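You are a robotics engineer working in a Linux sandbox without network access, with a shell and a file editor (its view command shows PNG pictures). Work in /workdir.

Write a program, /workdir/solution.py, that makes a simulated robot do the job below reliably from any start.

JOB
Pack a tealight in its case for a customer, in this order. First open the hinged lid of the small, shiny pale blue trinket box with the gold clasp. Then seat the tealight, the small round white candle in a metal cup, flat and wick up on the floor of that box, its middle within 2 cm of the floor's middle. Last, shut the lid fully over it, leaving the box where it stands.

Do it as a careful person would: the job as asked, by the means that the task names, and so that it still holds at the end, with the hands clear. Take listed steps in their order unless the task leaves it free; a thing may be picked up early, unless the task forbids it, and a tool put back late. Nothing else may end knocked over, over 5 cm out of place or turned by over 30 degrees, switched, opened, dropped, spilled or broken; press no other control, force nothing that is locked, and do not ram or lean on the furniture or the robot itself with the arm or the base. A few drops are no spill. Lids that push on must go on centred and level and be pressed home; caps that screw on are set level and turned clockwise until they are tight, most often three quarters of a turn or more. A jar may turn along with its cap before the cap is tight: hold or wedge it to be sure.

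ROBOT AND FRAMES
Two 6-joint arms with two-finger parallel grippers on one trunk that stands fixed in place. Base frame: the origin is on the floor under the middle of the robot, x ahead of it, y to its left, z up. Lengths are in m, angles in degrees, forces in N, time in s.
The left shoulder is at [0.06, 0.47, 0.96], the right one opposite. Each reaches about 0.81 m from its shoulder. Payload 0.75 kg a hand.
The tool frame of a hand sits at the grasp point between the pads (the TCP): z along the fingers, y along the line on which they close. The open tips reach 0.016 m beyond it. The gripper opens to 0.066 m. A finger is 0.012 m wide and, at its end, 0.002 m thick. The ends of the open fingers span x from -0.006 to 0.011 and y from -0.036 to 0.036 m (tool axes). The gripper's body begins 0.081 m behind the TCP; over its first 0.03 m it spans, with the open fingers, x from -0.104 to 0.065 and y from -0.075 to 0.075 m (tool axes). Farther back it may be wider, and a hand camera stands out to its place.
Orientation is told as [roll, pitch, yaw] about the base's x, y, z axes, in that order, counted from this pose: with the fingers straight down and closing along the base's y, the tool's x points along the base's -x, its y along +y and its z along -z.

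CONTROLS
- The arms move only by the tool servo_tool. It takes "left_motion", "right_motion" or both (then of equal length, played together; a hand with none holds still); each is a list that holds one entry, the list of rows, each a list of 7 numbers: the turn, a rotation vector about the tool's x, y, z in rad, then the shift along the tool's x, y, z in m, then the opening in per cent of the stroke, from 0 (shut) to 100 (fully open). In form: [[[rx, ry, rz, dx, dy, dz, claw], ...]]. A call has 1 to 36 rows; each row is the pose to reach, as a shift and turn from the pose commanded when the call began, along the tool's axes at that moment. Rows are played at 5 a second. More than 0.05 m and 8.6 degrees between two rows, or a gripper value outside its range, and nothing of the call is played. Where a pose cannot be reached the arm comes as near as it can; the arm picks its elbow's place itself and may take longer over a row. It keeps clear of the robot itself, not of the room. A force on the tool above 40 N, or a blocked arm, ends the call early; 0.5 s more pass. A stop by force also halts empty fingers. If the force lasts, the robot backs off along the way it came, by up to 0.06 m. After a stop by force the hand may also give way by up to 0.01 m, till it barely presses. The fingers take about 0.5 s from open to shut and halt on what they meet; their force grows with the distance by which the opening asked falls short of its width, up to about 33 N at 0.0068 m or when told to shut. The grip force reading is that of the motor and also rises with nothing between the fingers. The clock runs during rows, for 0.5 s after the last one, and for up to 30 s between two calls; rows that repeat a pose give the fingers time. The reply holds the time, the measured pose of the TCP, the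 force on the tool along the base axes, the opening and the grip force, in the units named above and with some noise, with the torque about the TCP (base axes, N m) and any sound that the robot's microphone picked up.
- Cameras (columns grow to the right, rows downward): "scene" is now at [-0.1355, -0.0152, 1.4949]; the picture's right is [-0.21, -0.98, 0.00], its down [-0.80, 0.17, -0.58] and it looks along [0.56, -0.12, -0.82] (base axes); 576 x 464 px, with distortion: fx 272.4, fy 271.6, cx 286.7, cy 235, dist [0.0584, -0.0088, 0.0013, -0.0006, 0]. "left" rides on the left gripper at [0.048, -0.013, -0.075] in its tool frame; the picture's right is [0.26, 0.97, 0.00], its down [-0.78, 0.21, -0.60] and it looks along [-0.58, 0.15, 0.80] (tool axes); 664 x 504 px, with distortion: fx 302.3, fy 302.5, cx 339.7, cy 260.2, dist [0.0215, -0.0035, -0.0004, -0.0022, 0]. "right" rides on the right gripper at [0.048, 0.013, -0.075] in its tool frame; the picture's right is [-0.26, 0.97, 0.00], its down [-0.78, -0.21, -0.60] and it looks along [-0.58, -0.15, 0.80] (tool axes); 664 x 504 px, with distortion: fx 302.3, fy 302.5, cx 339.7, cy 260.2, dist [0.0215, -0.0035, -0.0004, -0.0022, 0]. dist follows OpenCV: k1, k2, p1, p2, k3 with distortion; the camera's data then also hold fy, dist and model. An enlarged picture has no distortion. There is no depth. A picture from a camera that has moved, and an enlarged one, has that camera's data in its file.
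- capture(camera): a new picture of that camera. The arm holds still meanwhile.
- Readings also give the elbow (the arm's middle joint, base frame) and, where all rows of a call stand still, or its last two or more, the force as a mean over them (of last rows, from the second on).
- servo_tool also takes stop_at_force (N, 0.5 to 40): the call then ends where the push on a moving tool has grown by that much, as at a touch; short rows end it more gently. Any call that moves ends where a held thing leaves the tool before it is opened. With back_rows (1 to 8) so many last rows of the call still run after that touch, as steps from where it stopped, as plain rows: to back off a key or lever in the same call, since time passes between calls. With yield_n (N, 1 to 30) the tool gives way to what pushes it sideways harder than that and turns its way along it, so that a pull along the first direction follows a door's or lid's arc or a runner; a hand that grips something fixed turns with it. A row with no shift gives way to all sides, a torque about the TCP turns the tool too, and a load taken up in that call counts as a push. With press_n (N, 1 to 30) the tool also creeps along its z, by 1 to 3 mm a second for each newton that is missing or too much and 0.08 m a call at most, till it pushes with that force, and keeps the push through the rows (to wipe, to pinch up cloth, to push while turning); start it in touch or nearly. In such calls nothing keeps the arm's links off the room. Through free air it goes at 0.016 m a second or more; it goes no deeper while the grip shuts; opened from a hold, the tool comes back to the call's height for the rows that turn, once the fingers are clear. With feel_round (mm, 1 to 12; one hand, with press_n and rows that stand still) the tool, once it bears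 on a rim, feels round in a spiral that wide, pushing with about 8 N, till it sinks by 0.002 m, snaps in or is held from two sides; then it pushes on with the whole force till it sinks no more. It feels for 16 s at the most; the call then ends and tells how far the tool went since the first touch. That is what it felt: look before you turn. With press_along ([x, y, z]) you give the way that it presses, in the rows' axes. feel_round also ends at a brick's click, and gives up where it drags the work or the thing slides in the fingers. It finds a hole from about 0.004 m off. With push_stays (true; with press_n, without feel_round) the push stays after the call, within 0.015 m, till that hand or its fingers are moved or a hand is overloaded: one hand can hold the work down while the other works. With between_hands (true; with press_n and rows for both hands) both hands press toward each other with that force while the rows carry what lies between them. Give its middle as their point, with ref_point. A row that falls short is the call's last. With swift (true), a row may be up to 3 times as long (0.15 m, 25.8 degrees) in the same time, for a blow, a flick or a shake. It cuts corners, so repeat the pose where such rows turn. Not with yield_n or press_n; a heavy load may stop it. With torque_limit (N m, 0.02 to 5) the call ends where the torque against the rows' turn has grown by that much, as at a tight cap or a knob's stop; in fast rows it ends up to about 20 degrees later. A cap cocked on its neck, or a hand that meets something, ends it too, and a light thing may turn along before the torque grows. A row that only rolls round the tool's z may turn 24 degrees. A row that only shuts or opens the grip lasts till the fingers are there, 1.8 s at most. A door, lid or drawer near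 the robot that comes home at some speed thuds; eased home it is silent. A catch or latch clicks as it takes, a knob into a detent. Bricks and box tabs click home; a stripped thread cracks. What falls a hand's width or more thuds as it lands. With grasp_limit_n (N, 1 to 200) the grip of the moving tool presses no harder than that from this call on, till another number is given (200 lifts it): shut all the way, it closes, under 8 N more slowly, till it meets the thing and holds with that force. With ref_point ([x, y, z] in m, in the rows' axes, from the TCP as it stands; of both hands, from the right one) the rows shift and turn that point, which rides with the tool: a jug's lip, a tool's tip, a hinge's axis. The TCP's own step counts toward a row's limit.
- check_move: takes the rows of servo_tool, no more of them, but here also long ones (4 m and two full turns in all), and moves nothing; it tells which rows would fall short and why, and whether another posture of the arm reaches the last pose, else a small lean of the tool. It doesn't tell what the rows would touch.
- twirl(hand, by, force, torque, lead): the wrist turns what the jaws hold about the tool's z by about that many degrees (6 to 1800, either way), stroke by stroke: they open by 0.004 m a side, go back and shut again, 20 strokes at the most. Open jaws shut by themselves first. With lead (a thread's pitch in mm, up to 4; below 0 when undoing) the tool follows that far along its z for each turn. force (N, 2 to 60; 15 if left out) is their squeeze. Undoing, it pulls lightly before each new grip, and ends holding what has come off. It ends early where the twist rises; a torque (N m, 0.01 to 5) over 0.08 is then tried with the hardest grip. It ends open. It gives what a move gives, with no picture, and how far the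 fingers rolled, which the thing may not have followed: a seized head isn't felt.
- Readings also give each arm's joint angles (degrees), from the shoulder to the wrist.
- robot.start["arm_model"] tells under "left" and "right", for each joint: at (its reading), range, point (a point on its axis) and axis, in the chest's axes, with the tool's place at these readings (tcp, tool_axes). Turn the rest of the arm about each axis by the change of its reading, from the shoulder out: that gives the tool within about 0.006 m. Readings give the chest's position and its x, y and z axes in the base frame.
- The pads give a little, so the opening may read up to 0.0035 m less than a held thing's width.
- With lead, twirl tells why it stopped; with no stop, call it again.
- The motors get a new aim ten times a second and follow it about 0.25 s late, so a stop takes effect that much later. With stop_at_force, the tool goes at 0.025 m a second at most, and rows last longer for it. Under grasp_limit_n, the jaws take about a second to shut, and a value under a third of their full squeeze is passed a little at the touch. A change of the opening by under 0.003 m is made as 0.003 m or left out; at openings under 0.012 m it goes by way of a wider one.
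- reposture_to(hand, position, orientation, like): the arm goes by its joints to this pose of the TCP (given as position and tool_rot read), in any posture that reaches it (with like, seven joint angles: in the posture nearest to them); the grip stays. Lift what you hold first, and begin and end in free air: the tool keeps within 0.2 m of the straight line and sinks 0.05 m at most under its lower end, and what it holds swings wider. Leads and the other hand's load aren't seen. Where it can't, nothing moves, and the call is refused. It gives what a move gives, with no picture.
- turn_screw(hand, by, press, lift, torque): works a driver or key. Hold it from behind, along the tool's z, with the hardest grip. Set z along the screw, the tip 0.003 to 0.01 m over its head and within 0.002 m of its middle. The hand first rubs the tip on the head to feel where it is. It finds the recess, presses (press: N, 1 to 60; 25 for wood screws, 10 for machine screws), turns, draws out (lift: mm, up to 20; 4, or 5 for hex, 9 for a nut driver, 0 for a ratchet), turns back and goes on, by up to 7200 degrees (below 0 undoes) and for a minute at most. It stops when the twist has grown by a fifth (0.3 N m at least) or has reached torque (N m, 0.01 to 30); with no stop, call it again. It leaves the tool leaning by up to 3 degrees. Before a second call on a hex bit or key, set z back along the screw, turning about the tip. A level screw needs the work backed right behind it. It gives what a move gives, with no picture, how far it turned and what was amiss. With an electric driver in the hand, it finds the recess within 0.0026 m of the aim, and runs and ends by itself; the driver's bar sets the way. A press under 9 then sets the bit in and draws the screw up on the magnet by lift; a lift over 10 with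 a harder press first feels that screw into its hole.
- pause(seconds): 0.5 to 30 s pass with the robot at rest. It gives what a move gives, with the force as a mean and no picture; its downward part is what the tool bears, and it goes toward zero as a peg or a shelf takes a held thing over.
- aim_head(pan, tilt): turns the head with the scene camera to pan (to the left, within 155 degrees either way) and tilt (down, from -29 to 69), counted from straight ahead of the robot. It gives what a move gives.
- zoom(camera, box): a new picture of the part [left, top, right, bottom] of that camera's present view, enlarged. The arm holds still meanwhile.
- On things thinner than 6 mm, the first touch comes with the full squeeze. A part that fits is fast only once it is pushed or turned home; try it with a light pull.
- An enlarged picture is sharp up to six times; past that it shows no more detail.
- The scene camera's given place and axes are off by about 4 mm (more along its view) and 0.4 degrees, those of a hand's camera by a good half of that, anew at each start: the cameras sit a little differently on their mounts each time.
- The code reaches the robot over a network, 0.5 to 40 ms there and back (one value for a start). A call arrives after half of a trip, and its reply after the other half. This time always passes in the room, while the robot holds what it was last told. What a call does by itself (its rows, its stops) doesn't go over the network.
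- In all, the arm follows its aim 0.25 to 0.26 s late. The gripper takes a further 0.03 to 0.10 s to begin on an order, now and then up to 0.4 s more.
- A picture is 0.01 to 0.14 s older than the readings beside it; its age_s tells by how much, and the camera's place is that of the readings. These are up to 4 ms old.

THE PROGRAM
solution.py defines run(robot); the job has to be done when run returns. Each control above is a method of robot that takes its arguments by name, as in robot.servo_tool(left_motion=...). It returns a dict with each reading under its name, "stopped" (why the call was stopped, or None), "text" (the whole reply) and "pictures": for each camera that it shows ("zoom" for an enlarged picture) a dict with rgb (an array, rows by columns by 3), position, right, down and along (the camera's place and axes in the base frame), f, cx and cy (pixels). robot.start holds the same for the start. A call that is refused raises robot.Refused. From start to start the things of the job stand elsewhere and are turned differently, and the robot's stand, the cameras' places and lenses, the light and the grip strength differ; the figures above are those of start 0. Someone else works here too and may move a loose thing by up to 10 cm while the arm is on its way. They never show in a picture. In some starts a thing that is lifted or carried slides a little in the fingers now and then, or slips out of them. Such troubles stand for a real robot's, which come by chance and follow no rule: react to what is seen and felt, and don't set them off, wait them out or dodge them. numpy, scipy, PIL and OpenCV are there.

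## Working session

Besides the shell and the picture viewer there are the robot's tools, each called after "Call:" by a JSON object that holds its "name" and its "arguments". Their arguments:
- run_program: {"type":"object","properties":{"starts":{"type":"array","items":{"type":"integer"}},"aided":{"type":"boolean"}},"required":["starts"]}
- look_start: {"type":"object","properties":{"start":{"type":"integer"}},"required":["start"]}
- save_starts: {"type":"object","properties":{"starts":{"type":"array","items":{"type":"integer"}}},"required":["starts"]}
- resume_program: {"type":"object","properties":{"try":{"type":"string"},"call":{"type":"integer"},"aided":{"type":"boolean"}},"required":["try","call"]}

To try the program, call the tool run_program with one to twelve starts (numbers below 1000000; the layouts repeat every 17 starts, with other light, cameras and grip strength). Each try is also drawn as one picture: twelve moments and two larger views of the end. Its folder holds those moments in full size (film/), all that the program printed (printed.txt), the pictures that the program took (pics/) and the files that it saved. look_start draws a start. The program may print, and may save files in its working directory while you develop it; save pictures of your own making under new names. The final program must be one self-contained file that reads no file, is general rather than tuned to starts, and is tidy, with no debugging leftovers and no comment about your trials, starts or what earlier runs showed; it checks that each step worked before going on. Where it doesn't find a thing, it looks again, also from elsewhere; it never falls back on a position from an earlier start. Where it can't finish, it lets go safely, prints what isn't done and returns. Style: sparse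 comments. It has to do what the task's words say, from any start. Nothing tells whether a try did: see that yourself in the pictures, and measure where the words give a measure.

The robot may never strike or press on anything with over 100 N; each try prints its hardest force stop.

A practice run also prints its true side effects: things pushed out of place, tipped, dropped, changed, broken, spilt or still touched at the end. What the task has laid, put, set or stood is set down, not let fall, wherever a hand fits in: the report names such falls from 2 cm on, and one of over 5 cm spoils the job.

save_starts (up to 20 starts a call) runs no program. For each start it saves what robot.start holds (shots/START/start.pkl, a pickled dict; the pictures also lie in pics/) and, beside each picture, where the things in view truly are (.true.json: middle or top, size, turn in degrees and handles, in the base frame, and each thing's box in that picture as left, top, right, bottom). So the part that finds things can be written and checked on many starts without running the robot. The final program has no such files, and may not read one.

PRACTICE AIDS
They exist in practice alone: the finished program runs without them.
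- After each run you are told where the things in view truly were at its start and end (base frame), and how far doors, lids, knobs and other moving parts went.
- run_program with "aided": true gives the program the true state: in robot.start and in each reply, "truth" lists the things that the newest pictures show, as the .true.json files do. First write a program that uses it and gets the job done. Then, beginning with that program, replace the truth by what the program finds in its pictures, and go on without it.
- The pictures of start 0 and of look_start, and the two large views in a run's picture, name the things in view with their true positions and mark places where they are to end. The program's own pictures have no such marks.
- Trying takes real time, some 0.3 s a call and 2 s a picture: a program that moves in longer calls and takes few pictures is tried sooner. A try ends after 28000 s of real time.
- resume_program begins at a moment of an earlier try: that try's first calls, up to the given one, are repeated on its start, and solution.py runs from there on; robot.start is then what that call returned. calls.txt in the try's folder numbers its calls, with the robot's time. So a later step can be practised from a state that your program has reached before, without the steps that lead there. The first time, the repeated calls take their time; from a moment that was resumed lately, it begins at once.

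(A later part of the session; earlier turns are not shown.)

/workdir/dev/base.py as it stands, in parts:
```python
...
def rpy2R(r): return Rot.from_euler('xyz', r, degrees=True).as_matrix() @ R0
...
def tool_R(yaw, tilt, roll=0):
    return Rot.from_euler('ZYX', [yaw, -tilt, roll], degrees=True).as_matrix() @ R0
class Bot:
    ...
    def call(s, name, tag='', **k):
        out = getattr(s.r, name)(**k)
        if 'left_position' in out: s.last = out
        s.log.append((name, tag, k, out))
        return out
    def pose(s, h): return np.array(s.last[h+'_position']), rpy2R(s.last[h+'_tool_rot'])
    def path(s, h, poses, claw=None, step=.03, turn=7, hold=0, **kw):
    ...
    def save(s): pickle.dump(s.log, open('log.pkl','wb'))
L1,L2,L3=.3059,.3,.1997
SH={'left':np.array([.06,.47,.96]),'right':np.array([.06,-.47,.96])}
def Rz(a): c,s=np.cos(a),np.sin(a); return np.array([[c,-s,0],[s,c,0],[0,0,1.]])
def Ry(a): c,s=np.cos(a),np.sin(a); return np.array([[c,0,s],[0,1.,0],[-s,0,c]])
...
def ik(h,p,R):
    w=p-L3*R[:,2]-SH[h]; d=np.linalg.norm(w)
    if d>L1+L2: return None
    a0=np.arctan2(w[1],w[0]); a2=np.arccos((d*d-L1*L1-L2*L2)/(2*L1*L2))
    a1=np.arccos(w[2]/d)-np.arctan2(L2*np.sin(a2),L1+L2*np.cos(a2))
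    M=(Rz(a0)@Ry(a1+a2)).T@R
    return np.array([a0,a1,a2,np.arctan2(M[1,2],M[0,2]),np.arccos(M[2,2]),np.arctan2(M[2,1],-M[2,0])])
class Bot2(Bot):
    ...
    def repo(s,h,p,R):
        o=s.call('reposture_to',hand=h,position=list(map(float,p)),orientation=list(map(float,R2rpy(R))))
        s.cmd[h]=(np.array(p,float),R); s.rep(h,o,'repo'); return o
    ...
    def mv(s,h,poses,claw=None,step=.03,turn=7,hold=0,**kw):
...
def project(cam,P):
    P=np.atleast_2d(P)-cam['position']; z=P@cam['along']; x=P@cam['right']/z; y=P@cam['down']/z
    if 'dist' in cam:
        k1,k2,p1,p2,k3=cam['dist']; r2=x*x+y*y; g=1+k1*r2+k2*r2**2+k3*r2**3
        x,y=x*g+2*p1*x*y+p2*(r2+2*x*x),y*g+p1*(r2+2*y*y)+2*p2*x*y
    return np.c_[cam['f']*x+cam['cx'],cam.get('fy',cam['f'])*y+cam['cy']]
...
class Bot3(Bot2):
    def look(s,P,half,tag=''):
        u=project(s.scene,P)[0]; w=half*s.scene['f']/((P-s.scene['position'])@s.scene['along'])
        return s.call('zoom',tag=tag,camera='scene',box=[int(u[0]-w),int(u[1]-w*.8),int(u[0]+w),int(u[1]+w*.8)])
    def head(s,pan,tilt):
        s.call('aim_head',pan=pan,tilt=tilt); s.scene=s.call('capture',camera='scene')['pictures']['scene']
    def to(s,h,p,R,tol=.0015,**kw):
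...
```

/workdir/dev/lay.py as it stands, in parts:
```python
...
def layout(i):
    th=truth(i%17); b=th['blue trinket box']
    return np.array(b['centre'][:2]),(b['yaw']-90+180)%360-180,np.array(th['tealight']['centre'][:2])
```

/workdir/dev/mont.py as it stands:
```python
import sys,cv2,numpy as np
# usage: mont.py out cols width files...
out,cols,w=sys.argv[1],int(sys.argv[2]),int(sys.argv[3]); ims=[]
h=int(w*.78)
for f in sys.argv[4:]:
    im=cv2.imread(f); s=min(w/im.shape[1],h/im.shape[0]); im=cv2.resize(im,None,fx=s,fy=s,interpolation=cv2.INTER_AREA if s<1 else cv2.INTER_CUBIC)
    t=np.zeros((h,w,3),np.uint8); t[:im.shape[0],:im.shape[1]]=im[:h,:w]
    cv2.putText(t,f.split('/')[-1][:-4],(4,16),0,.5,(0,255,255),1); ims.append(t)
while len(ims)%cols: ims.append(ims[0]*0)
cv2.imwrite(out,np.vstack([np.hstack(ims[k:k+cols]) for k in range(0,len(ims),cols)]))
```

View /tmp/m.png

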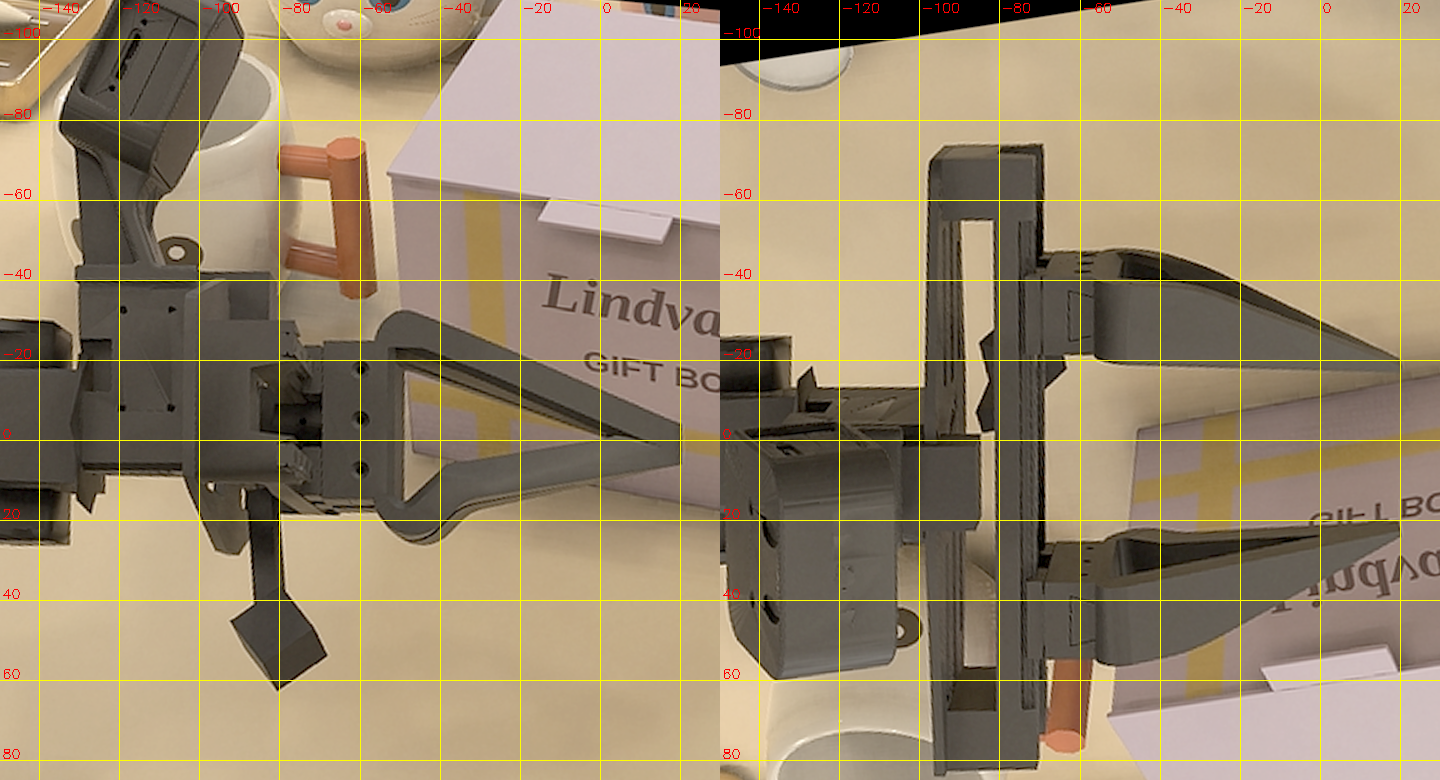

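View /tmp/m2.png

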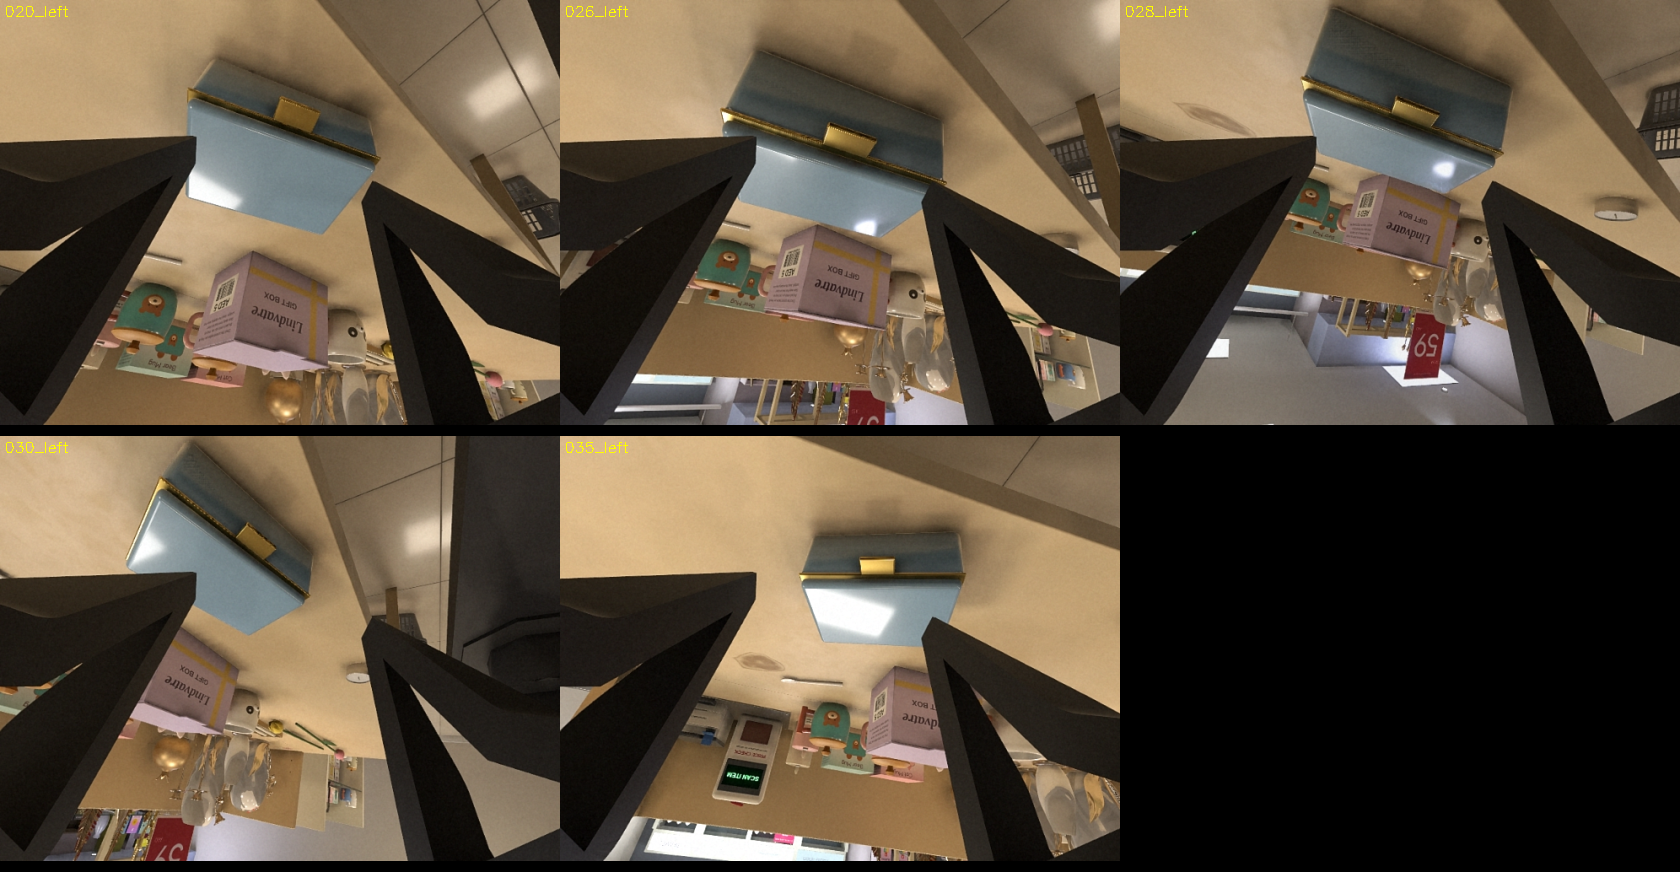

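```bash
cd /workdir; cat > dev/vis.py <<'E'
from base import *
from scipy import ndimage
BLUE,GOLD=1,2
DIM=dict(bx=.0425,by=.06,br=.004,rx=.0435,ry=.061,rz0=.0425,rz1=.045,lx=.0425,ly=.06,lz0=.045,lz1=.057,lr=.004,tx=.059,ty=.012,tz0=.0455,tz1=.0485)
HINGE=np.array([-.0445,0,.045])
def parts(lid,D=DIM):
    I=np.eye(3); L=Ry(-np.radians(lid))
    def mk(x0,x1,y,z0,z1,r,kind,turn):
        c=np.array([(x0+x1)/2,0,(z0+z1)/2]); h=np.array([(x1-x0)/2,y,(z1-z0)/2])
        return (HINGE+L@(c-HINGE),L,h,r,kind) if turn else (c,I,h,r,kind)
    return [mk(-D['bx'],D['bx'],D['by'],0,.045,D['br'],BLUE,0),
            mk(-D['rx'],D['rx'],D['ry'],D['rz0'],D['rz1'],0,GOLD,0),
            mk(-D['lx'],D['lx'],D['ly'],D['lz0'],D['lz1'],D['lr'],BLUE,1),
            mk(.042,D['tx'],D['ty'],D['tz0'],D['tz1'],0,GOLD,1)]
def cast(ps,eye,P,shrink=.3):
    """depth (as a share of eye->P) at which each ray meets each part"""
    out=[]
    for c,R,h,r,_ in ps:
        o=(eye-c)@R; d=(P-eye)@R; d=np.where(np.abs(d)<1e-9,1e-9,d); hh=h-shrink*r
        a,b=(-hh-o)/d,(hh-o)/d
        t0,t1=np.minimum(a,b).max(1),np.maximum(a,b).min(1)
        out.append(np.where((t0<t1)&(t0>0),t0,np.inf))
    return np.array(out)
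def outline(ps,eye,gap=.003):
    P,N,K=[],[],[]
    for k,(c,R,h,r,_) in enumerate(ps):
        e=(eye-c)@R; core=h-r
        for a in range(3):
            i,j=(a+1)%3,(a+2)%3; n=int(2*(core[a]-.001)/gap)
            if n<1: continue
            for si in(-1,1):
                for sj in(-1,1):
                    if (si*e[i]>h[i])==(sj*e[j]>h[j]): continue
                    q=np.zeros((n,3)); q[:,a]=(np.arange(n)-(n-1)/2)*gap; q[:,i]=si*core[i]; q[:,j]=sj*core[j]
                    m=np.zeros(3); m[i],m[j]=e[j]-q[0,j],q[0,i]-e[i]; m/=np.linalg.norm(m)
                    if m[i]*si+m[j]*sj<0: m=-m
                    P.append(c+(q+r*m)@R.T); N.append(np.tile(R@m,(n,1))); K+=[k]*n
    return np.vstack(P),np.vstack(N),np.array(K)
def edges(ps,eye,gap=.003):
    P,N,K=outline(ps,eye,gap)
    t=cast(ps,eye,P); t[K,np.arange(len(K))]=np.inf
    t2=cast(ps,eye,P+N*.0012); t2[K,np.arange(len(K))]=np.inf
    kind=np.array([p[4] for p in ps]); inner=kind[K]
    outer=np.where(np.isfinite(t2.min(0)),kind[t2.argmin(0)],0)
    sign=(inner==BLUE)*1.-(outer==BLUE)
    keep=(t.min(0)>.99)&(sign!=0)&~((K==0)&(P[:,2]>.039))
    return P[keep],N[keep],sign[keep],K[keep],np.nonzero(keep)[0]
def blueness(rgb,blur=.8):
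    f=cv2.GaussianBlur(rgb.astype('f4'),(0,0),blur)
    return (f[...,2]-f[...,0])/(f[...,2]+f[...,0]+30),f.max(2)
def sample(img,u,fill=np.nan):
    sh=u.shape[:-1]; u=u.reshape(-1,2)
    return ndimage.map_coordinates(img,[u[:,1],u[:,0]],order=1,cval=fill).reshape(sh)
def find_edges(cam,blue,bad,Pw,Nw,sign,reach):
    u=project(cam,Pw); 
    view=Pw-cam['position']; T=np.cross(Nw,view); T/=np.linalg.norm(T,axis=1)[:,None]
    t=project(cam,Pw+T*1e-3)-u; n=np.c_[-t[:,1],t[:,0]]; n/=np.linalg.norm(n,axis=1)[:,None]+1e-9
    n*=np.sign(((project(cam,Pw+Nw*1e-3)-u)*n).sum(1))[:,None]
    s=np.arange(-reach-2,reach+2.01,.5); U=u[:,None]+s[None,:,None]*n[:,None]
    v=sample(blue,U); m=sample(bad,U,1.)>.01
    g=(v[:,:-6]-v[:,6:])*sign[:,None]; g[m[:,:-6]|m[:,6:]|~np.isfinite(g)]=0; s=s[3:-3]
    k=np.clip((g*np.exp(-.5*(s/reach)**2)).argmax(1),1,len(s)-2); i=np.arange(len(u))
    a,b,c=g[i,k-1],g[i,k],g[i,k+1]
    d=s[k]+.5*np.clip((a-c)/(2*np.minimum(a-2*b+c,-1e-6)),-1,1)
    seen=~m[:,len(s)//2+3]
    return u+d[:,None]*n,n,b,seen
def refine(cam,R,p,lid,reaches,level=False,D=DIM,prior=None):
    blue,val=blueness(cam['rgb']); bad=cv2.dilate((val<45).astype('u1'),np.ones((5,5))).astype('f4')
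    for reach in reaches:
        ps=parts(lid,D); P,N,sign,K,_=edges(ps,(cam['position']-p)@R)
        tgt,n,g,seen=find_edges(cam,blue,bad,p+P@R.T,N@R.T,sign,reach)
        w0=np.clip((g-.03)/.1,0,1)*np.where(K==0,.3,1)
        for it in range(3):
            Pw=p+P@R.T; u=project(cam,Pw); r=((tgt-u)*n).sum(1)
            G=np.stack([((project(cam,Pw+e*1e-4)-u)*n).sum(1)/1e-4 for e in np.eye(3)],1)
            J=np.c_[G,np.cross(Pw-p,G)]
            if level: J=J[:,[0,1,2,5]]
            w=w0/(1+(r/(.25*reach))**2)
            x=np.linalg.solve(J.T@(J*w[:,None])+np.diag([1e4]*3+[100]*(J.shape[1]-3))*reach**2/100,J.T@(w*r))
            p=p+x[:3]; R=Rot.from_rotvec([0,0,x[3]] if level else x[3:]).as_matrix()@R
    r=((tgt-project(cam,p+P@R.T))*n).sum(1)
    return R,p,dict(P=P,tgt=tgt,n=n,r=r,w=w0,K=K,seen=seen)
def draw(cam,R,p,info,scale=2):
    im=cv2.resize(cam['rgb'][...,::-1],None,fx=scale,fy=scale,interpolation=cv2.INTER_CUBIC)
    for a,b,w in zip(project(cam,p+info['P']@R.T),info['tgt'],info['w']):
        cv2.circle(im,tuple(np.round((a+.5)*scale-.5).astype(int)),1,(0,0,255),-1)
        if w>.1: cv2.circle(im,tuple(np.round((b+.5)*scale-.5).astype(int)),1,(0,255,0),-1)
    return im
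E
cat > /tmp/f.py <<'E'
import sys; sys.path.insert(0,'/workdir/dev')
from vis import *
np.set_printoptions(suppress=True,precision=2,linewidth=200)
out=[];views=[]
for run in ['005_start15','002_start11']:
  log=pickle.load(open(f'/workdir/runs/{run}/log.pkl','rb'))
  for e in log:
    o=e[3]
    if 'left_position' in o: last=o
    for t in o.get('truth',[]):
        if t['name']=='blue trinket box': p0=np.r_[t['centre'][:2],.92]; Rb=Rz(np.radians(t['yaw']-90))
    if e[1]=='box' or e[2].get('camera')=='left':
        cam=list(o['pictures'].values())[0]
        R,p,info=refine(cam,Rb,p0,0,[30,30,20,20,12,8,5,4,3,3],level=e[1]=='box')
        ok=info['w']>.1
        dR=Rb@R.T; tp=np.array(last['left_position']); tR=rpy2R(last['left_tool_rot'])
        print(e[1],'rms',np.sqrt(np.mean(info['r'][ok]**2)).round(2),ok.sum(),len(ok),'dp',(p0+dR@(tp-p)-tp)*1e3,'rot base',np.degrees(Rot.from_matrix(dR).as_rotvec()),'tool',np.degrees(Rot.from_matrix(dR).as_rotvec())@tR, (p-p0)*1e3 if e[1] else '')
        im=draw(cam,R,p,info); c=project(cam,p+[0,0,.04])[0]*2
        out.append(cv2.getRectSubPix(im,(600,480),tuple(c))); views.append((cam,R,p))
pickle.dump(views,open('/tmp/views.pkl','wb'))
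out=[out[i] for i in (0,2,3,5,7,10)]
cv2.imwrite('/tmp/m.png',np.vstack([np.hstack(out[:3]),np.hstack(out[3:])]))
E
python3 /tmp/f.py
```

```text
box rms 1.88 178 275 dp [-19.99   2.19  16.42] rot base [ 0.    0.   -0.08] tool [-0.   -0.    0.08] [ 20.31  -2.09 -16.42]
box rms 1.45 237 274 dp [-23.52   1.01  17.41] rot base [ 0.    0.   -0.05] tool [-0.   -0.    0.05] [ 23.73  -0.94 -17.41]
 rms 1.01 131 222 dp [-6.74 -1.93 -1.86] rot base [-0.25 -1.71  3.98] tool [-0.22 -1.56 -4.04] 
 rms 0.97 107 220 dp [-8.74 -0.43 -3.21] rot base [-1.61 -3.1   2.78] tool [ 0.86 -2.31 -3.72] 
 rms 0.83 110 218 dp [-11.92  -2.19  -1.92] rot base [-2.84 -2.89  2.01] tool [ 1.2  -1.69 -4.01] 
 rms 0.67 119 221 dp [-7.11 -3.32 -4.04] rot base [ 0.69 -3.19  3.81] tool [ 0.   -2.71 -4.22] 
 rms 1.09 148 221 dp [-9.8  -4.27 -2.75] rot base [-0.66 -2.28  3.88] tool [-1.17 -2.34 -3.72] 
 rms 0.83 135 254 dp [-1.06  1.17  9.63] rot base [-4.77  1.74  1.62] tool [ 2.91 -2.76 -3.51] 
 rms 1.04 126 220 dp [-1.2   2.03 10.77] rot base [-4.55  1.79  2.56] tool [-0.22 -4.74 -2.83] 
 rms 0.76 125 220 dp [ 2.19  4.89 11.05] rot base [-3.74  1.82  3.19] tool [-1.31 -3.95 -3.19] 
 rms 0.77 142 199 dp [-2.02 -0.79  6.8 ] rot base [-4.92  1.24  2.4 ] tool [ 1.88 -4.18 -3.24] 
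 rms 1.31 112 199 dp [-1.85 -0.87  6.96] rot base [-4.85  1.37  2.26] tool [ 2.02 -4.07 -3.14] 
```

View /tmp/m.png

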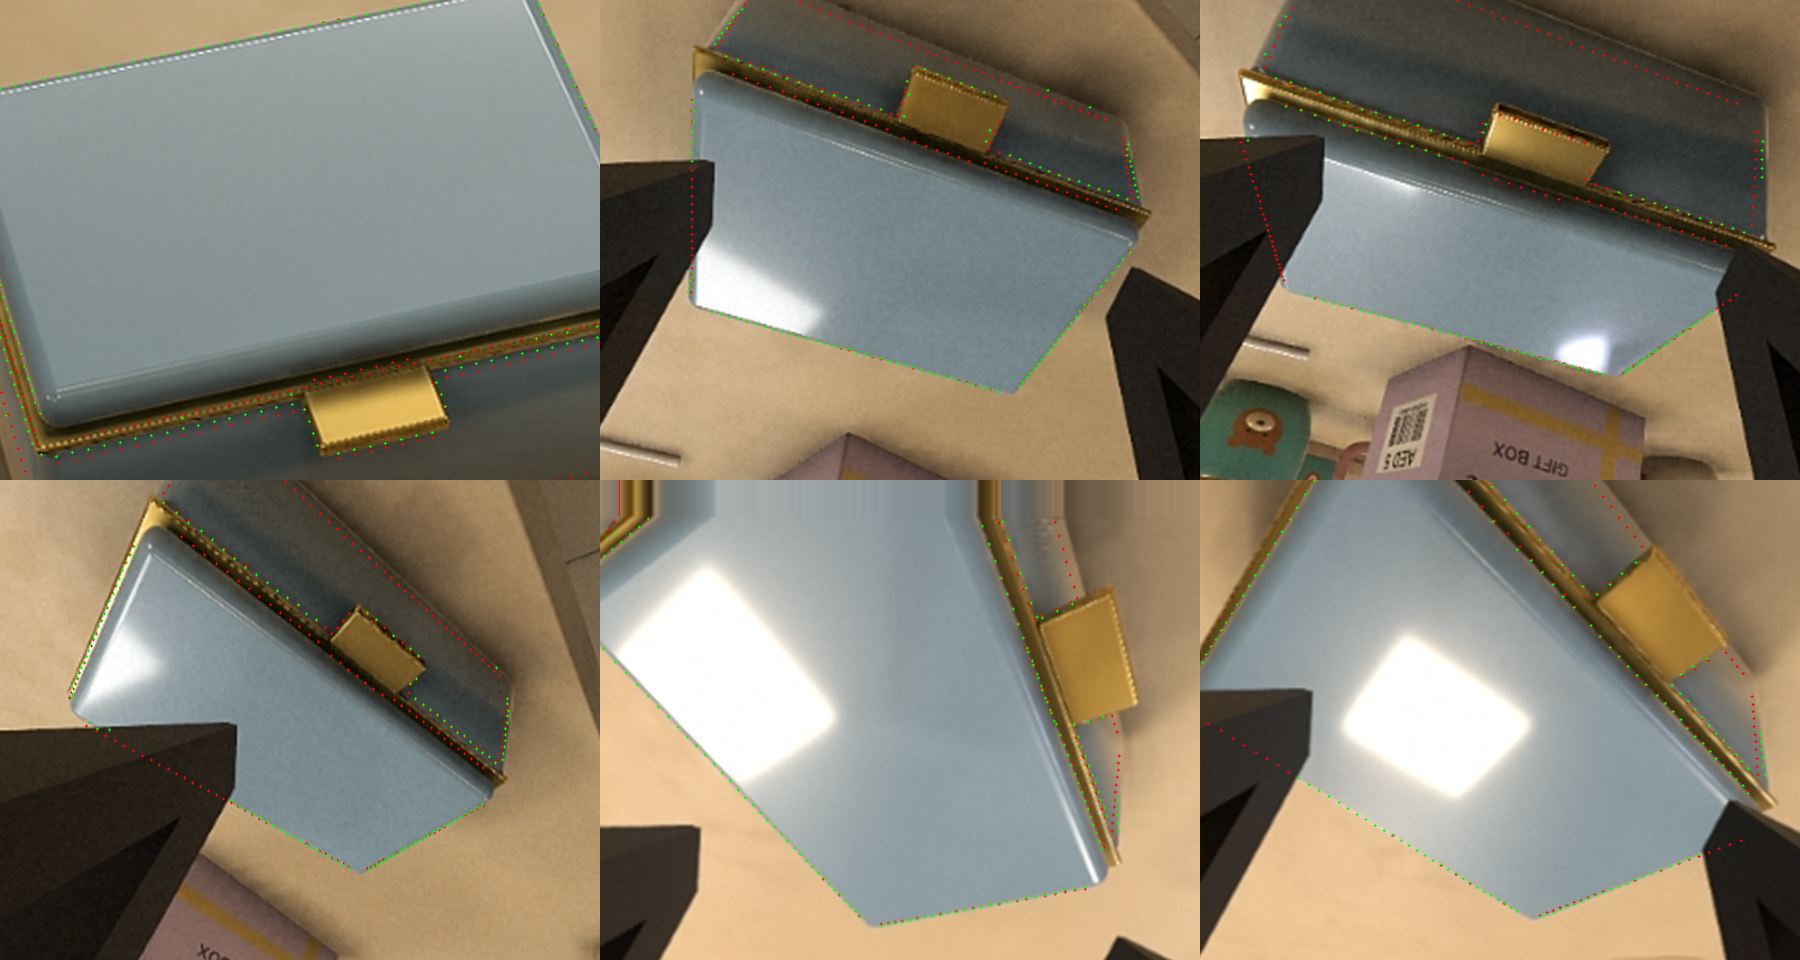

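```bash
cd /workdir; cat > dev/mk.sh <<'E'
#!/bin/bash
cd /workdir; { cat dev/base.py; grep -v '^from base' dev/vis.py; cat; } > solution.py
E
chmod +x dev/mk.sh; dev/mk.sh <<'E'
def run(robot):
    np.set_printoptions(suppress=True,linewidth=200,precision=4)
    b = Bot3(robot); b.rep=lambda h,o,tag='': o['stopped'] and print('STOP',o['stopped'])
    try:
        T = {t['name']: t for t in robot.start['truth']}
        c = np.r_[T['blue trinket box']['centre'][:2],.92]; cd=T['blue trinket box']['yaw']-90
        Rb=Rz(np.radians(cd)); n=Rb[:,0]
        h='left'
        b.head(5,48)
        b.repo(h,[.3,.3,1.15],tool_R(-40,10))
        b.look(c+[0,0,.04],.11,'box')
        def tr(o):
            for t in o['truth']:
                if 'trinket box' in t['name']: print('   ',t['centre'],t.get('now'),t.get('yaw'),t.get('tilt'),end='')
            print()
        b.repo(h,c+n*.07+[0,0,.16],tool_R(cd+180,20))
        dR=np.eye(3); dp=np.zeros(3)
        def go(p,R,**k): b.to(h,p-dp,R@dR.T,**k)
        def calib():
            nonlocal dR,dp
            cam=b.call('capture',camera=h)['pictures'][h]; tp,tR=b.pose(h)
            Q=tR@dR@tR.T
            R,p,info=refine(cam,Q.T@Rb,tp+Q.T@(c-tp-dp),0,[30,30,20,20,12,8,5,4,3,3])
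            Q=Rb@R.T; dp=c+Q@(tp-p)-tp; dR=tR.T@Q@tR
            print('dp',dp*1e3,'dR',np.degrees(Rot.from_matrix(dR).as_rotvec()))
        go(c+n*.07+[0,0,.12],tool_R(cd+180,20),claw=100); calib()
        def grip(ang,tilt):
            R=tool_R(cd+180,tilt); q=c+Rb@(HINGE+Ry(-np.radians(ang))@(np.array([.0535,0,.047])-HINGE))
            return q-R[:,2]*.009,R
        p,R=grip(0,20)
        go(p-R[:,2]*.035,R); calib()
        go(p,R,claw=70); b.call('capture',camera=h); tr(b.look(c+[0,0,.04],.11,'t'))
        o=b.mv(h,[b.cmd[h]],claw=0,hold=5,grasp_limit_n=5); print(o['left_finger_gap'],o['left_finger_force']); tr(b.look(c+[0,0,.04],.11,'t'))
        for a in [8,16,24,32,40]:
            go(*grip(a,20),tol=.004); tr(b.look(c+[0,0,.06],.11,'t'))
        b.call('capture',camera=h)
        o=b.mv(h,[b.cmd[h]],claw=70,hold=5); print(o['text']); tr(b.look(c+[0,0,.06],.11,'t'))
        b.call('capture',camera=h)
    finally:
        b.save()
E
```

```text
(no output)
```

Call:
{"name": "run_program", "arguments": {"starts": [15], "aided": true}}

```text
start 15: the program ran to its end; ended at 23 s after 36 calls; force stops 0; side effects: none; picture: runs/006_start15/film.png
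truly, at the start (base frame, m): blue trinket box lid middle [0.362, 0.062, 0.971], turned to -0.0 degrees (shut 0.0, open 105.0); tealight middle [0.316, 0.325, 0.928], turned 131.0 degrees; trinket blue top [0.362, 0.062, 0.925], turned -69.0 degrees; purple gift box lid middle [0.58, 0.22, 1.036], turned to 0.1 degrees (shut 0.0, open 115.0); blue trinket box middle [0.362, 0.062, 0.942], turned -69.0 degrees; gift box middle [0.586, 0.22, 0.977], turned -90.0 degrees; orange-handled panda mug middle [0.598, 0.395, 0.96], turned -90.0 degrees; water jug middle [0.7, -0.51, 1.005], turned 110.0 degrees; sponge middle [0.62, -0.25, 0.936]
truly, at the end (base frame, m): blue trinket box lid middle [0.365, 0.06, 0.971], turned to -0.0 degrees (shut 0.0, open 105.0); tealight middle [0.316, 0.325, 0.928], turned 131.0 degrees; blue trinket box middle [0.366, 0.061, 0.942], turned -69.0 degrees; purple gift box lid middle [0.58, 0.22, 1.036], turned to 0.1 degrees (shut 0.0, open 115.0); gift box middle [0.586, 0.22, 0.977], turned -90.0 degrees; china spoon middle [0.661, 0.03, 0.924], turned -70.0 degrees; sponge middle [0.62, -0.25, 0.936]; water jug middle [0.7, -0.51, 1.005], turned 110.0 degrees; orange-handled panda mug middle [0.598, 0.395, 0.96], turned -90.0 degrees
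truly, parts that move: blue trinket box lid turns from 0 (shut) to 105 (open) degrees: -0 at the start, -0 to 38.5 on the way, -0 at the end; purple gift box lid turns from 0 (shut) to 115 (open) degrees: 0.1 at the start, 0.1 to 0.1 on the way, 0.1 at the end
TO 4 [ 0.8 -1.5 -0.4]
dp [-7.64   -1.6381 -0.9046] dR [-0.1458 -1.7848 -3.8873]
TO 4 [ 1.7  0.2 -0.3]
dp [-6.0176 -1.2571 -4.3077] dR [-0.0667 -2.5883 -4.2384]
TO 3 [-0.7 -0.9  0.8]
    [0.362, 0.062, 0.971] -0.0 None None    [0.362, 0.062, 0.942] None -69.0 0
0.0238 6.1
    [0.362, 0.06, 0.971] 0.2 None None    [0.363, 0.06, 0.942] None -68.0 0
TO 1 [-1.7 -0.8 -0.1]
    [0.363, 0.061, 0.976] 6.5 None None    [0.363, 0.061, 0.942] None -68.0 0
TO 1 [-1.  -0.4  0. ]
    [0.366, 0.061, 0.982] 14.7 None None    [0.364, 0.061, 0.942] None -69.0 0
TO 1 [-0.2 -0.5 -0.1]
    [0.369, 0.062, 0.988] 22.7 None None    [0.365, 0.06, 0.943] None -69.0 0
TO 1 [ 0.  -0.6 -0.8]
    [0.373, 0.063, 0.993] 30.3 None None    [0.365, 0.06, 0.942] None -69.0 0
TO 1 [-0.3 -0.6 -0.5]
    [0.377, 0.065, 0.998] 38.4 None None    [0.366, 0.061, 0.942] None -69.0 0
time_s: 22.6
left_position: [0.3394, 0.0519, 1.042]
left_tool_rot: [1.6, -17.1, 16.8]
left_force: [-9.8, 17.9, -8.5]
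left_mean force: [-10.45, 19.42, -8.94]
left_moment: [-0.3, -0.06, -0.07]
left_finger_gap: 0.0458
left_finger_force: 0.1
left_joint angles: [63.0, 28.9, 0.0, 53.7, -17.2, 95.6, 78.0]
left_elbow: [0.1497, 0.2951, 1.1938]
right_position: [0.2999, -0.4701, 1.1583]
right_tool_rot: [0.2, 0.5, -0.3]
right_force: [0.3, 0.6, -0.4]
right_mean force: [-0.29, 0.25, -0.43]
right_moment: [-0.03, -0.07, -0.05]
right_finger_gap: 0.066
right_finger_force: 0.0
right_joint angles: [-0.2, -19.2, 0.0, 90.7, 0.2, 109.1, 0.1]
right_elbow: [0.0169, -0.4701, 1.2629]
left joints allow a turn about the tool's z of: [250.0, -90.0]
chest position: [-0.0002, -0.0, 0.9599]
chest axes: [[1.0, 0.0, 0.0], [0.0, 1.0, 0.0], [0.0, 0.0, 1.0]]
head pan, tilt: [5.1, 48.0]
heard: thud
    [0.365, 0.06, 0.971] -0.0 None None    [0.366, 0.061, 0.942] None -69.0 0
```

```bash
cd /workdir/runs/006*; grep -v -E '^(right|chest|head|left_)' printed.txt; python3 /workdir/dev/mont.py /tmp/m.png 4 440 $(ls pics/*.png | tail -12 )
```

```text
TO 4 [ 0.8 -1.5 -0.4]
dp [-7.64   -1.6381 -0.9046] dR [-0.1458 -1.7848 -3.8873]
TO 4 [ 1.7  0.2 -0.3]
dp [-6.0176 -1.2571 -4.3077] dR [-0.0667 -2.5883 -4.2384]
TO 3 [-0.7 -0.9  0.8]
    [0.362, 0.062, 0.971] -0.0 None None    [0.362, 0.062, 0.942] None -69.0 0
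0.0238 6.1
    [0.362, 0.06, 0.971] 0.2 None None    [0.363, 0.06, 0.942] None -68.0 0
TO 1 [-1.7 -0.8 -0.1]
    [0.363, 0.061, 0.976] 6.5 None None    [0.363, 0.061, 0.942] None -68.0 0
TO 1 [-1.  -0.4  0. ]
    [0.366, 0.061, 0.982] 14.7 None None    [0.364, 0.061, 0.942] None -69.0 0
TO 1 [-0.2 -0.5 -0.1]
    [0.369, 0.062, 0.988] 22.7 None None    [0.365, 0.06, 0.943] None -69.0 0
TO 1 [ 0.  -0.6 -0.8]
    [0.373, 0.063, 0.993] 30.3 None None    [0.365, 0.06, 0.942] None -69.0 0
TO 1 [-0.3 -0.6 -0.5]
    [0.377, 0.065, 0.998] 38.4 None None    [0.366, 0.061, 0.942] None -69.0 0
time_s: 22.6
left joints allow a turn about the tool's z of: [250.0, -90.0]
heard: thud
    [0.365, 0.06, 0.971] -0.0 None None    [0.366, 0.061, 0.942] None -69.0 0
```

View /tmp/m.png

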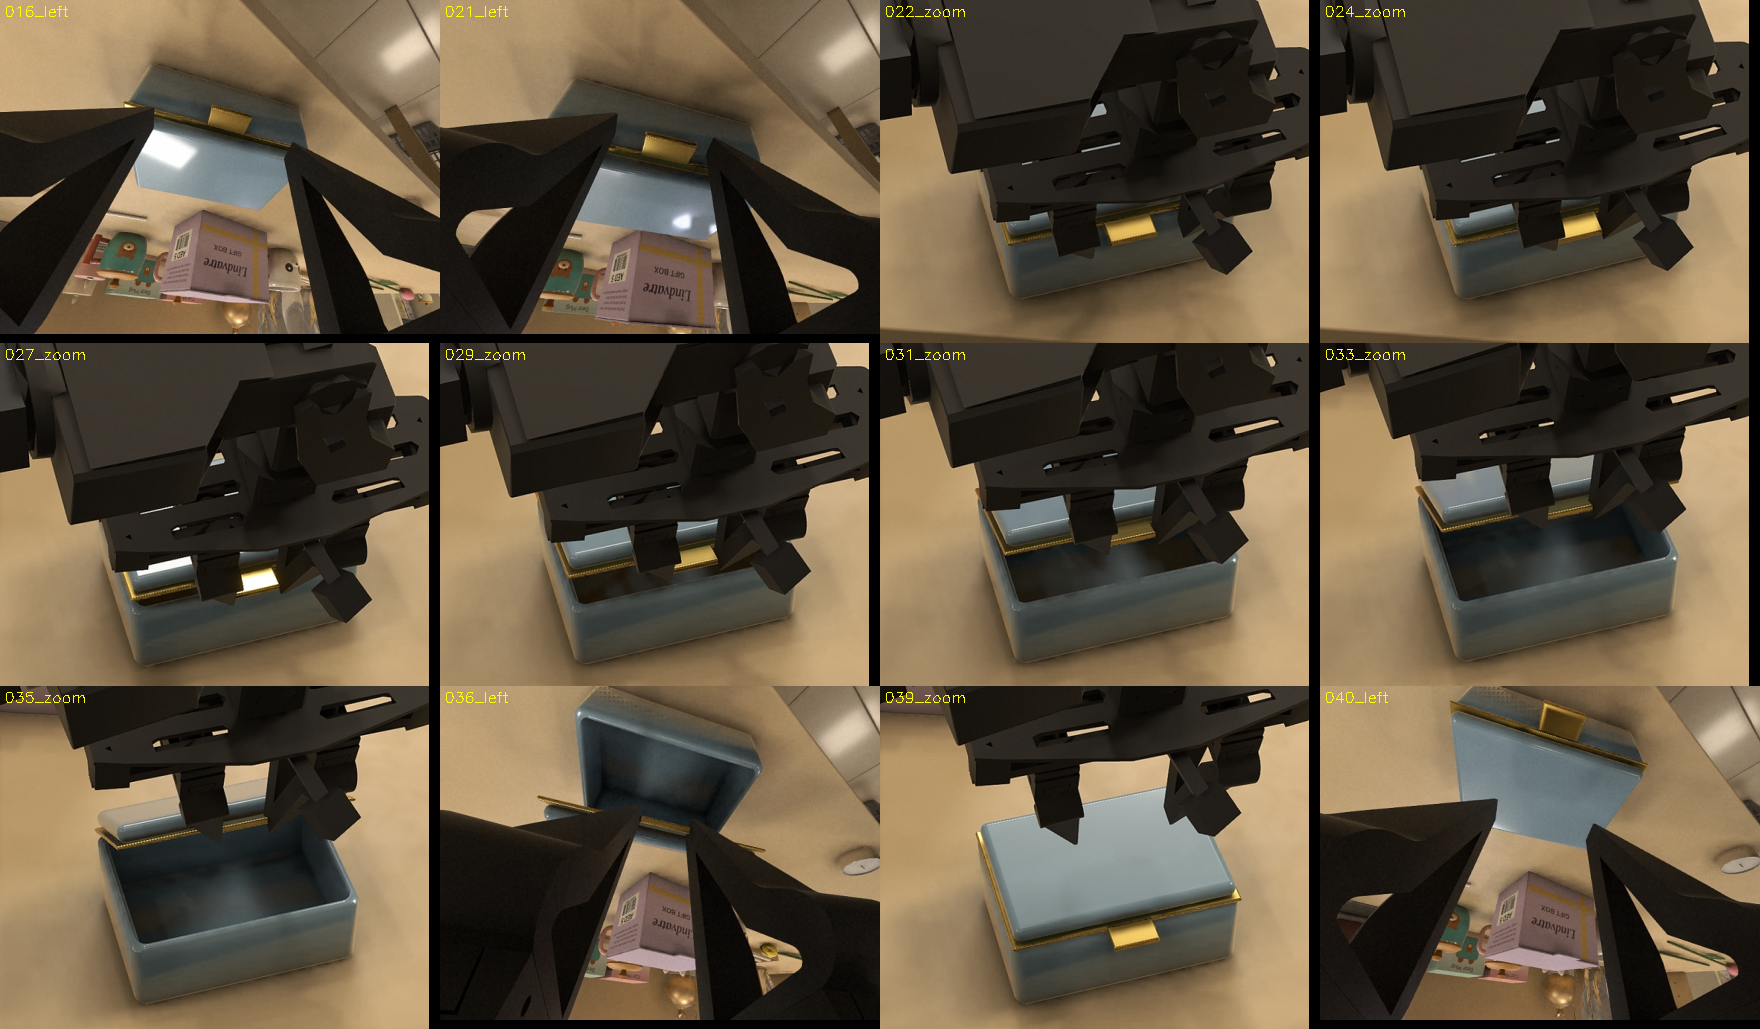

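```bash
cd /workdir; cat > /tmp/p.py <<'E'
import sys; sys.path.insert(0,'/workdir/dev')
from vis import *; from lay import *
import itertools
def lattice(x,y,z,s=.012):
    ax=[np.linspace(a,b,int(np.ceil((b-a)/s))+1) for a,b in (x,y,z)]
    G=np.stack(np.meshgrid(*ax,indexing='ij'),-1); m=np.ones(G.shape[:3],bool); m[1:-1,1:-1,1:-1]=False
    return G[m]
def gripper(gap):
    P=[]
    for d in np.arange(0,.09,.005):
        x0=np.interp(d,[0,.065,.072,.09],[-.005,-.030,-.022,-.022]); x1=np.interp(d,[0,.05,.062,.072],[.006,.017,.029,.022])
        t=min(.002+.4*d,.027)
        P+=[(x,s*(gap/2+y),.016-d) for s in(-1,1) for x in (x0,(x0+x1)/2,x1) for y in (0,t)]
    return np.vstack([P,lattice((-.035,.022),(-.077,.077),(-.103,-.073)),lattice((.038,.064),(-.022,.022),(-.093,-.069)),
        lattice((-.105,-.06),(-.03,.03),(-.135,-.09)),lattice((-.04,.03),(-.03,.03),(-.23,-.11),.02)])
def sdf(P,c,R,h):
    q=np.abs((P-c)@R)-h
    return np.linalg.norm(np.maximum(q,0),axis=-1)+np.minimum(q.max(-1),0)
def clear(P,lid=105):
    I=np.eye(3)
    wall=np.maximum(sdf(P,[0,0,.0225],I,np.array([.0425,.06,.0225])),-sdf(P,[0,0,0],I,np.array([.038,.0555,1])))
    ps=parts(lid)
    return np.minimum(wall,np.minimum(sdf(P,*ps[2][:3]),sdf(P,*ps[3][:3]))).min(-1)
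def ok(h,p,R):
    a=ik(h,p,R)
    if a is None: return False
    a=np.degrees(a); return a[2]>18 and a[1]<78 and 12<a[4]<120 and abs(a[5])<170
G=gripper(.046)
cands=[]
for yaw,tilt,roll in itertools.product(range(-180,180,10),range(-30,51,5),(-10,0,10)):
    R=tool_R(yaw,tilt,roll); t=np.radians(tilt)
    p=np.array([0,0,.005+.004+.005*np.cos(t)+.006*abs(np.sin(t))])-R[:,2]*.011
    best=max((clear(p+[ox,oy,0]+G@R.T),ox,oy) for ox in(-.006,0,.006) for oy in (-.006,0,.006))
    if best[0]>-.002: cands.append((best,yaw,tilt,roll,p,R))
cands.sort(key=lambda c:-c[0][0])
for i in range(17):
    c,cd,t=layout(i); Rb=Rz(np.radians(cd)); c=np.array([*c,.92]); s=f'{i:2d} cd {cd:5.0f}'
    for h in SH:
      for rolls in [(0,),(-10,0,10)]:
        for (cl,ox,oy),yaw,tilt,roll,p,R in cands:
            if roll in rolls and ok(h,c+Rb@(p+[ox,oy,0]),Rb@R) and ok(h,c+Rb@(p+[ox,oy,.05]-R[:,2]*.02),Rb@R):
                s+=f' | {h[0]} {cl*1e3:4.1f} y{yaw:4d} t{tilt:3d} r{roll:3d} o{ox*1e3:2.0f},{oy*1e3:2.0f}'; break
        else: s+=' | '+h[0]+' '*29
    print(s)
E
python3 /tmp/p.py
```

```text
 0 cd   -92 | l                              | l  1.1 y-180 t-15 r-10 o 6, 6 | r  9.1 y   0 t-10 r  0 o 0, 0 | r  9.1 y   0 t-10 r  0 o 0, 0
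 1 cd   163 | l  1.8 y 170 t 30 r  0 o-6, 6 | l  1.8 y 170 t 30 r  0 o-6, 6 | r  4.7 y-170 t 25 r  0 o-6, 0 | r  6.5 y   0 t-15 r-10 o-6,-6
 2 cd    54 | l -0.4 y-130 t 35 r  0 o-6,-6 | l  0.3 y-150 t 25 r 10 o-6,-6 | r -0.4 y   0 t  0 r  0 o 6, 6 | r  1.9 y-180 t-10 r-10 o 0, 6
 3 cd   127 | l  7.2 y-180 t 20 r  0 o 0, 0 | l  7.2 y-180 t 20 r  0 o 0, 0 | r -0.4 y-130 t 35 r  0 o-6,-6 | r  0.3 y-150 t 25 r 10 o-6,-6
 4 cd    82 | l  9.1 y   0 t-10 r  0 o 0, 0 | l  9.1 y   0 t-10 r  0 o 0, 0 | r                              | r                             
 5 cd    52 | l  1.8 y-160 t 20 r  0 o-6, 6 | l  6.5 y   0 t-15 r-10 o-6,-6 | r                              | r                             
 6 cd    68 | l  1.8 y-170 t 30 r  0 o-6, 0 | l  1.8 y-170 t 30 r  0 o-6, 0 | r  1.9 y-180 t-10 r  0 o 0, 6 | r  4.7 y   0 t -5 r-10 o 6,-6
 7 cd    86 | l  0.2 y-180 t 45 r  0 o-6, 6 | l  0.2 y-180 t 45 r  0 o-6, 6 | r  1.9 y-180 t-10 r  0 o 0, 6 | r  1.9 y-180 t-10 r  0 o 0, 6
 8 cd    47 | l  9.1 y   0 t-10 r  0 o 0, 0 | l  9.1 y   0 t-10 r  0 o 0, 0 | r                              | r                             
 9 cd   143 | l  7.2 y-180 t 20 r  0 o 0, 0 | l  7.2 y-180 t 20 r  0 o 0, 0 | r  1.1 y-150 t 20 r  0 o-6, 0 | r  3.7 y  10 t-10 r-10 o 0,-6
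10 cd    99 | l  7.2 y-180 t 20 r  0 o 0, 0 | l  7.2 y-180 t 20 r  0 o 0, 0 | r  1.9 y-180 t-10 r  0 o 0, 6 | r  5.9 y   0 t-10 r-10 o 0,-6
11 cd    83 | l  9.1 y   0 t-10 r  0 o 0, 0 | l  9.1 y   0 t-10 r  0 o 0, 0 | r  1.9 y-180 t-10 r  0 o 0, 6 | r  1.9 y-180 t-10 r  0 o 0, 6
12 cd   112 | l  7.1 y-180 t 25 r  0 o-6, 0 | l  7.1 y-180 t 25 r  0 o-6, 0 | r  9.1 y   0 t-10 r  0 o 0, 0 | r  9.1 y   0 t-10 r  0 o 0, 0
13 cd   -78 | l                              | l                              | r  7.2 y-180 t 20 r  0 o 0, 0 | r  7.2 y-180 t 20 r  0 o 0, 0
14 cd   169 | l  7.1 y-180 t 25 r  0 o-6, 0 | l  7.1 y-180 t 25 r  0 o-6, 0 | r  4.7 y-170 t 25 r  0 o-6, 0 | r  6.5 y   0 t-15 r-10 o-6,-6
15 cd  -159 | l  9.1 y   0 t-10 r  0 o 0, 0 | l  9.1 y   0 t-10 r  0 o 0, 0 | r  7.1 y-180 t 25 r  0 o-6, 0 | r  7.1 y-180 t 25 r  0 o-6, 0
16 cd   154 | l  0.5 y-180 t 40 r  0 o-6, 6 | l  0.5 y-180 t 40 r  0 o-6, 6 | r  9.1 y   0 t-10 r  0 o 0, 0 | r  9.1 y   0 t-10 r  0 o 0, 0
```

```bash
cd /workdir; python3 - <<'E'
s=open('/tmp/p.py').read()
s=s[:s.index('G=gripper')]
s=s.replace("lattice((-.105,-.06),(-.03,.03),(-.135,-.09))","lattice((-.105,-.085),(-.024,.024),(-.135,-.092)),lattice((-.085,-.06),(-.024,.024),(-.138,-.104)),lattice((-.06,-.04),(-.02,.02),(-.134,-.112))")
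s+='''
from scipy.optimize import minimize
G=gripper(.044)
def pose(x):
    yaw,tilt,roll,ox,oy,up=x; R=tool_R(yaw,tilt,roll); t=np.radians(tilt)
    return np.array([ox*1e-3,oy*1e-3,abs(up)*1e-3+.005+.005+.005*np.cos(t)+.006*abs(np.sin(t))+.019*abs(np.sin(np.radians(roll)))])-R[:,2]*.011,R
def reach(h,p,R):
    w=p-L3*R[:,2]-SH[h]; d=np.linalg.norm(w); m=.6-d
    if m>0:
        a=np.degrees(ik(h,p,R)); m=min(m,(79-a[1])*.005,(122-a[4])*.003,(168-abs(a[5]))*.003)
    return m
def cost(x,h,c,Rb):
    p,R=pose(x); cl=clear(p+G@R.T)
    m=min(reach(h,c+Rb@p,Rb@R),reach(h,c+Rb@(p+[0,0,.045]-R[:,2]*.02),Rb@R))
    return max(0,9-cl*1e3)**2/4+(x[3]**2+x[4]**2)/40+x[2]**2/80+x[5]**2/10+max(0,-m*1e3)**2+max(0,abs(x[1])-35)**2/20
for i in [1,2,3,5,6,7,12,16,0,13]:
    c,cd,t=layout(i); Rb=Rz(np.radians(cd)); c=np.array([*c,.92]); s=f'{i:2d} cd {cd:5.0f}'
    for h in SH:
        X=[np.array([y,t,r,0,0,0.]) for y in range(-180,180,20) for t in range(-30,51,10) for r in (-15,0,15)]
        X.sort(key=lambda x:cost(x,h,c,Rb))
        rs=[minimize(cost,x,(h,c,Rb),method='Nelder-Mead',options=dict(initial_simplex=np.vstack([x,x+np.diag([8,5,5,4,4,2])]),maxfev=500)) for x in X[:4]]
        r=min(rs,key=lambda r:r.fun); p,R=pose(r.x)
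        s+=f' | {h[0]} cost {r.fun:5.1f} cl {clear(p+G@R.T)*1e3:4.1f} {np.round(r.x).astype(int)}'
    print(s,flush=True)
'''
open('/tmp/p2.py','w').write(s)
E
time python3 /tmp/p2.py
```

```text
 1 cd   163 | l cost   1.5 cl  7.5 [-182   26   -4   -2    0    2] | r cost   0.1 cl  8.9 [-178   20    2   -2    0    0]
 2 cd    54 | l cost   6.9 cl  5.9 [-151   26    9   -5   -6    4] | r cost   4.8 cl  6.1 [-2 -1 -6  9  0 -1]
 3 cd   127 | l cost   0.0 cl  8.8 [-180   20    0    0    0    0] | r cost  15.5 cl  1.7 [-153   14   13    1    0    1]
 5 cd    52 | l cost   0.8 cl  8.0 [-174   20    4   -1    0    2] | r cost  28.6 cl -1.7 [ 0 15  2  0  1  1]
 6 cd    68 | l cost   1.7 cl  7.4 [-178   26    6   -1   -1    2] | r cost   0.4 cl  8.3 [-2 -7 -4  2  0  0]
 7 cd    86 | l cost  21.8 cl -0.1 [-164   37   -2   -4    0    2] | r cost   3.3 cl  7.0 [ -7  -6 -13   0   0   1]
12 cd   112 | l cost   0.1 cl  8.5 [-180   21    0    0    0   -1] | r cost   0.0 cl  9.1 [  0 -10   0   0   0   0]
16 cd   154 | l cost   3.6 cl  6.6 [-180   31    0   -3   -2    4] | r cost   0.0 cl  9.1 [  0 -10   0   0   0   0]
 0 cd   -92 | l cost  26.1 cl -1.0 [-180  -14   -7    1    0   -2] | r cost   0.0 cl  9.1 [  0 -10   0   0   0   0]
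13 cd   -78 | l cost  28.0 cl -1.6 [ 0 23 -1 -1  1  0] | r cost   0.0 cl  8.8 [-180   20    0    0    0    0]
real	0m17.269s
user	0m17.345s
sys	0m0.080s
```

```bash
cd /workdir; dev/mk.sh <<'E'
def run(robot):
    np.set_printoptions(suppress=True,linewidth=200,precision=4)
    b = Bot3(robot); b.rep=lambda h,o,tag='': o['stopped'] and print('STOP',o['stopped'])
    try:
        for h in SH:
            if abs(robot.start[h+'_position'][1])<.4: b.repo(h,SH[h]+[.24,0,.21],tool_R(0,0))
        b.head(6,48)
        o=b.call('zoom',tag='area',camera='scene',box=[144,100,432,332])
        T = {t['name']: t for t in o['truth']}
        b.look(np.array(T['blue trinket box']['centre'])+[0,0,.02],.14,'box')
        b.look(np.array(T['tealight']['centre']),.14,'tea')
    finally:
        b.save()
E
```

```text
(no output)
```

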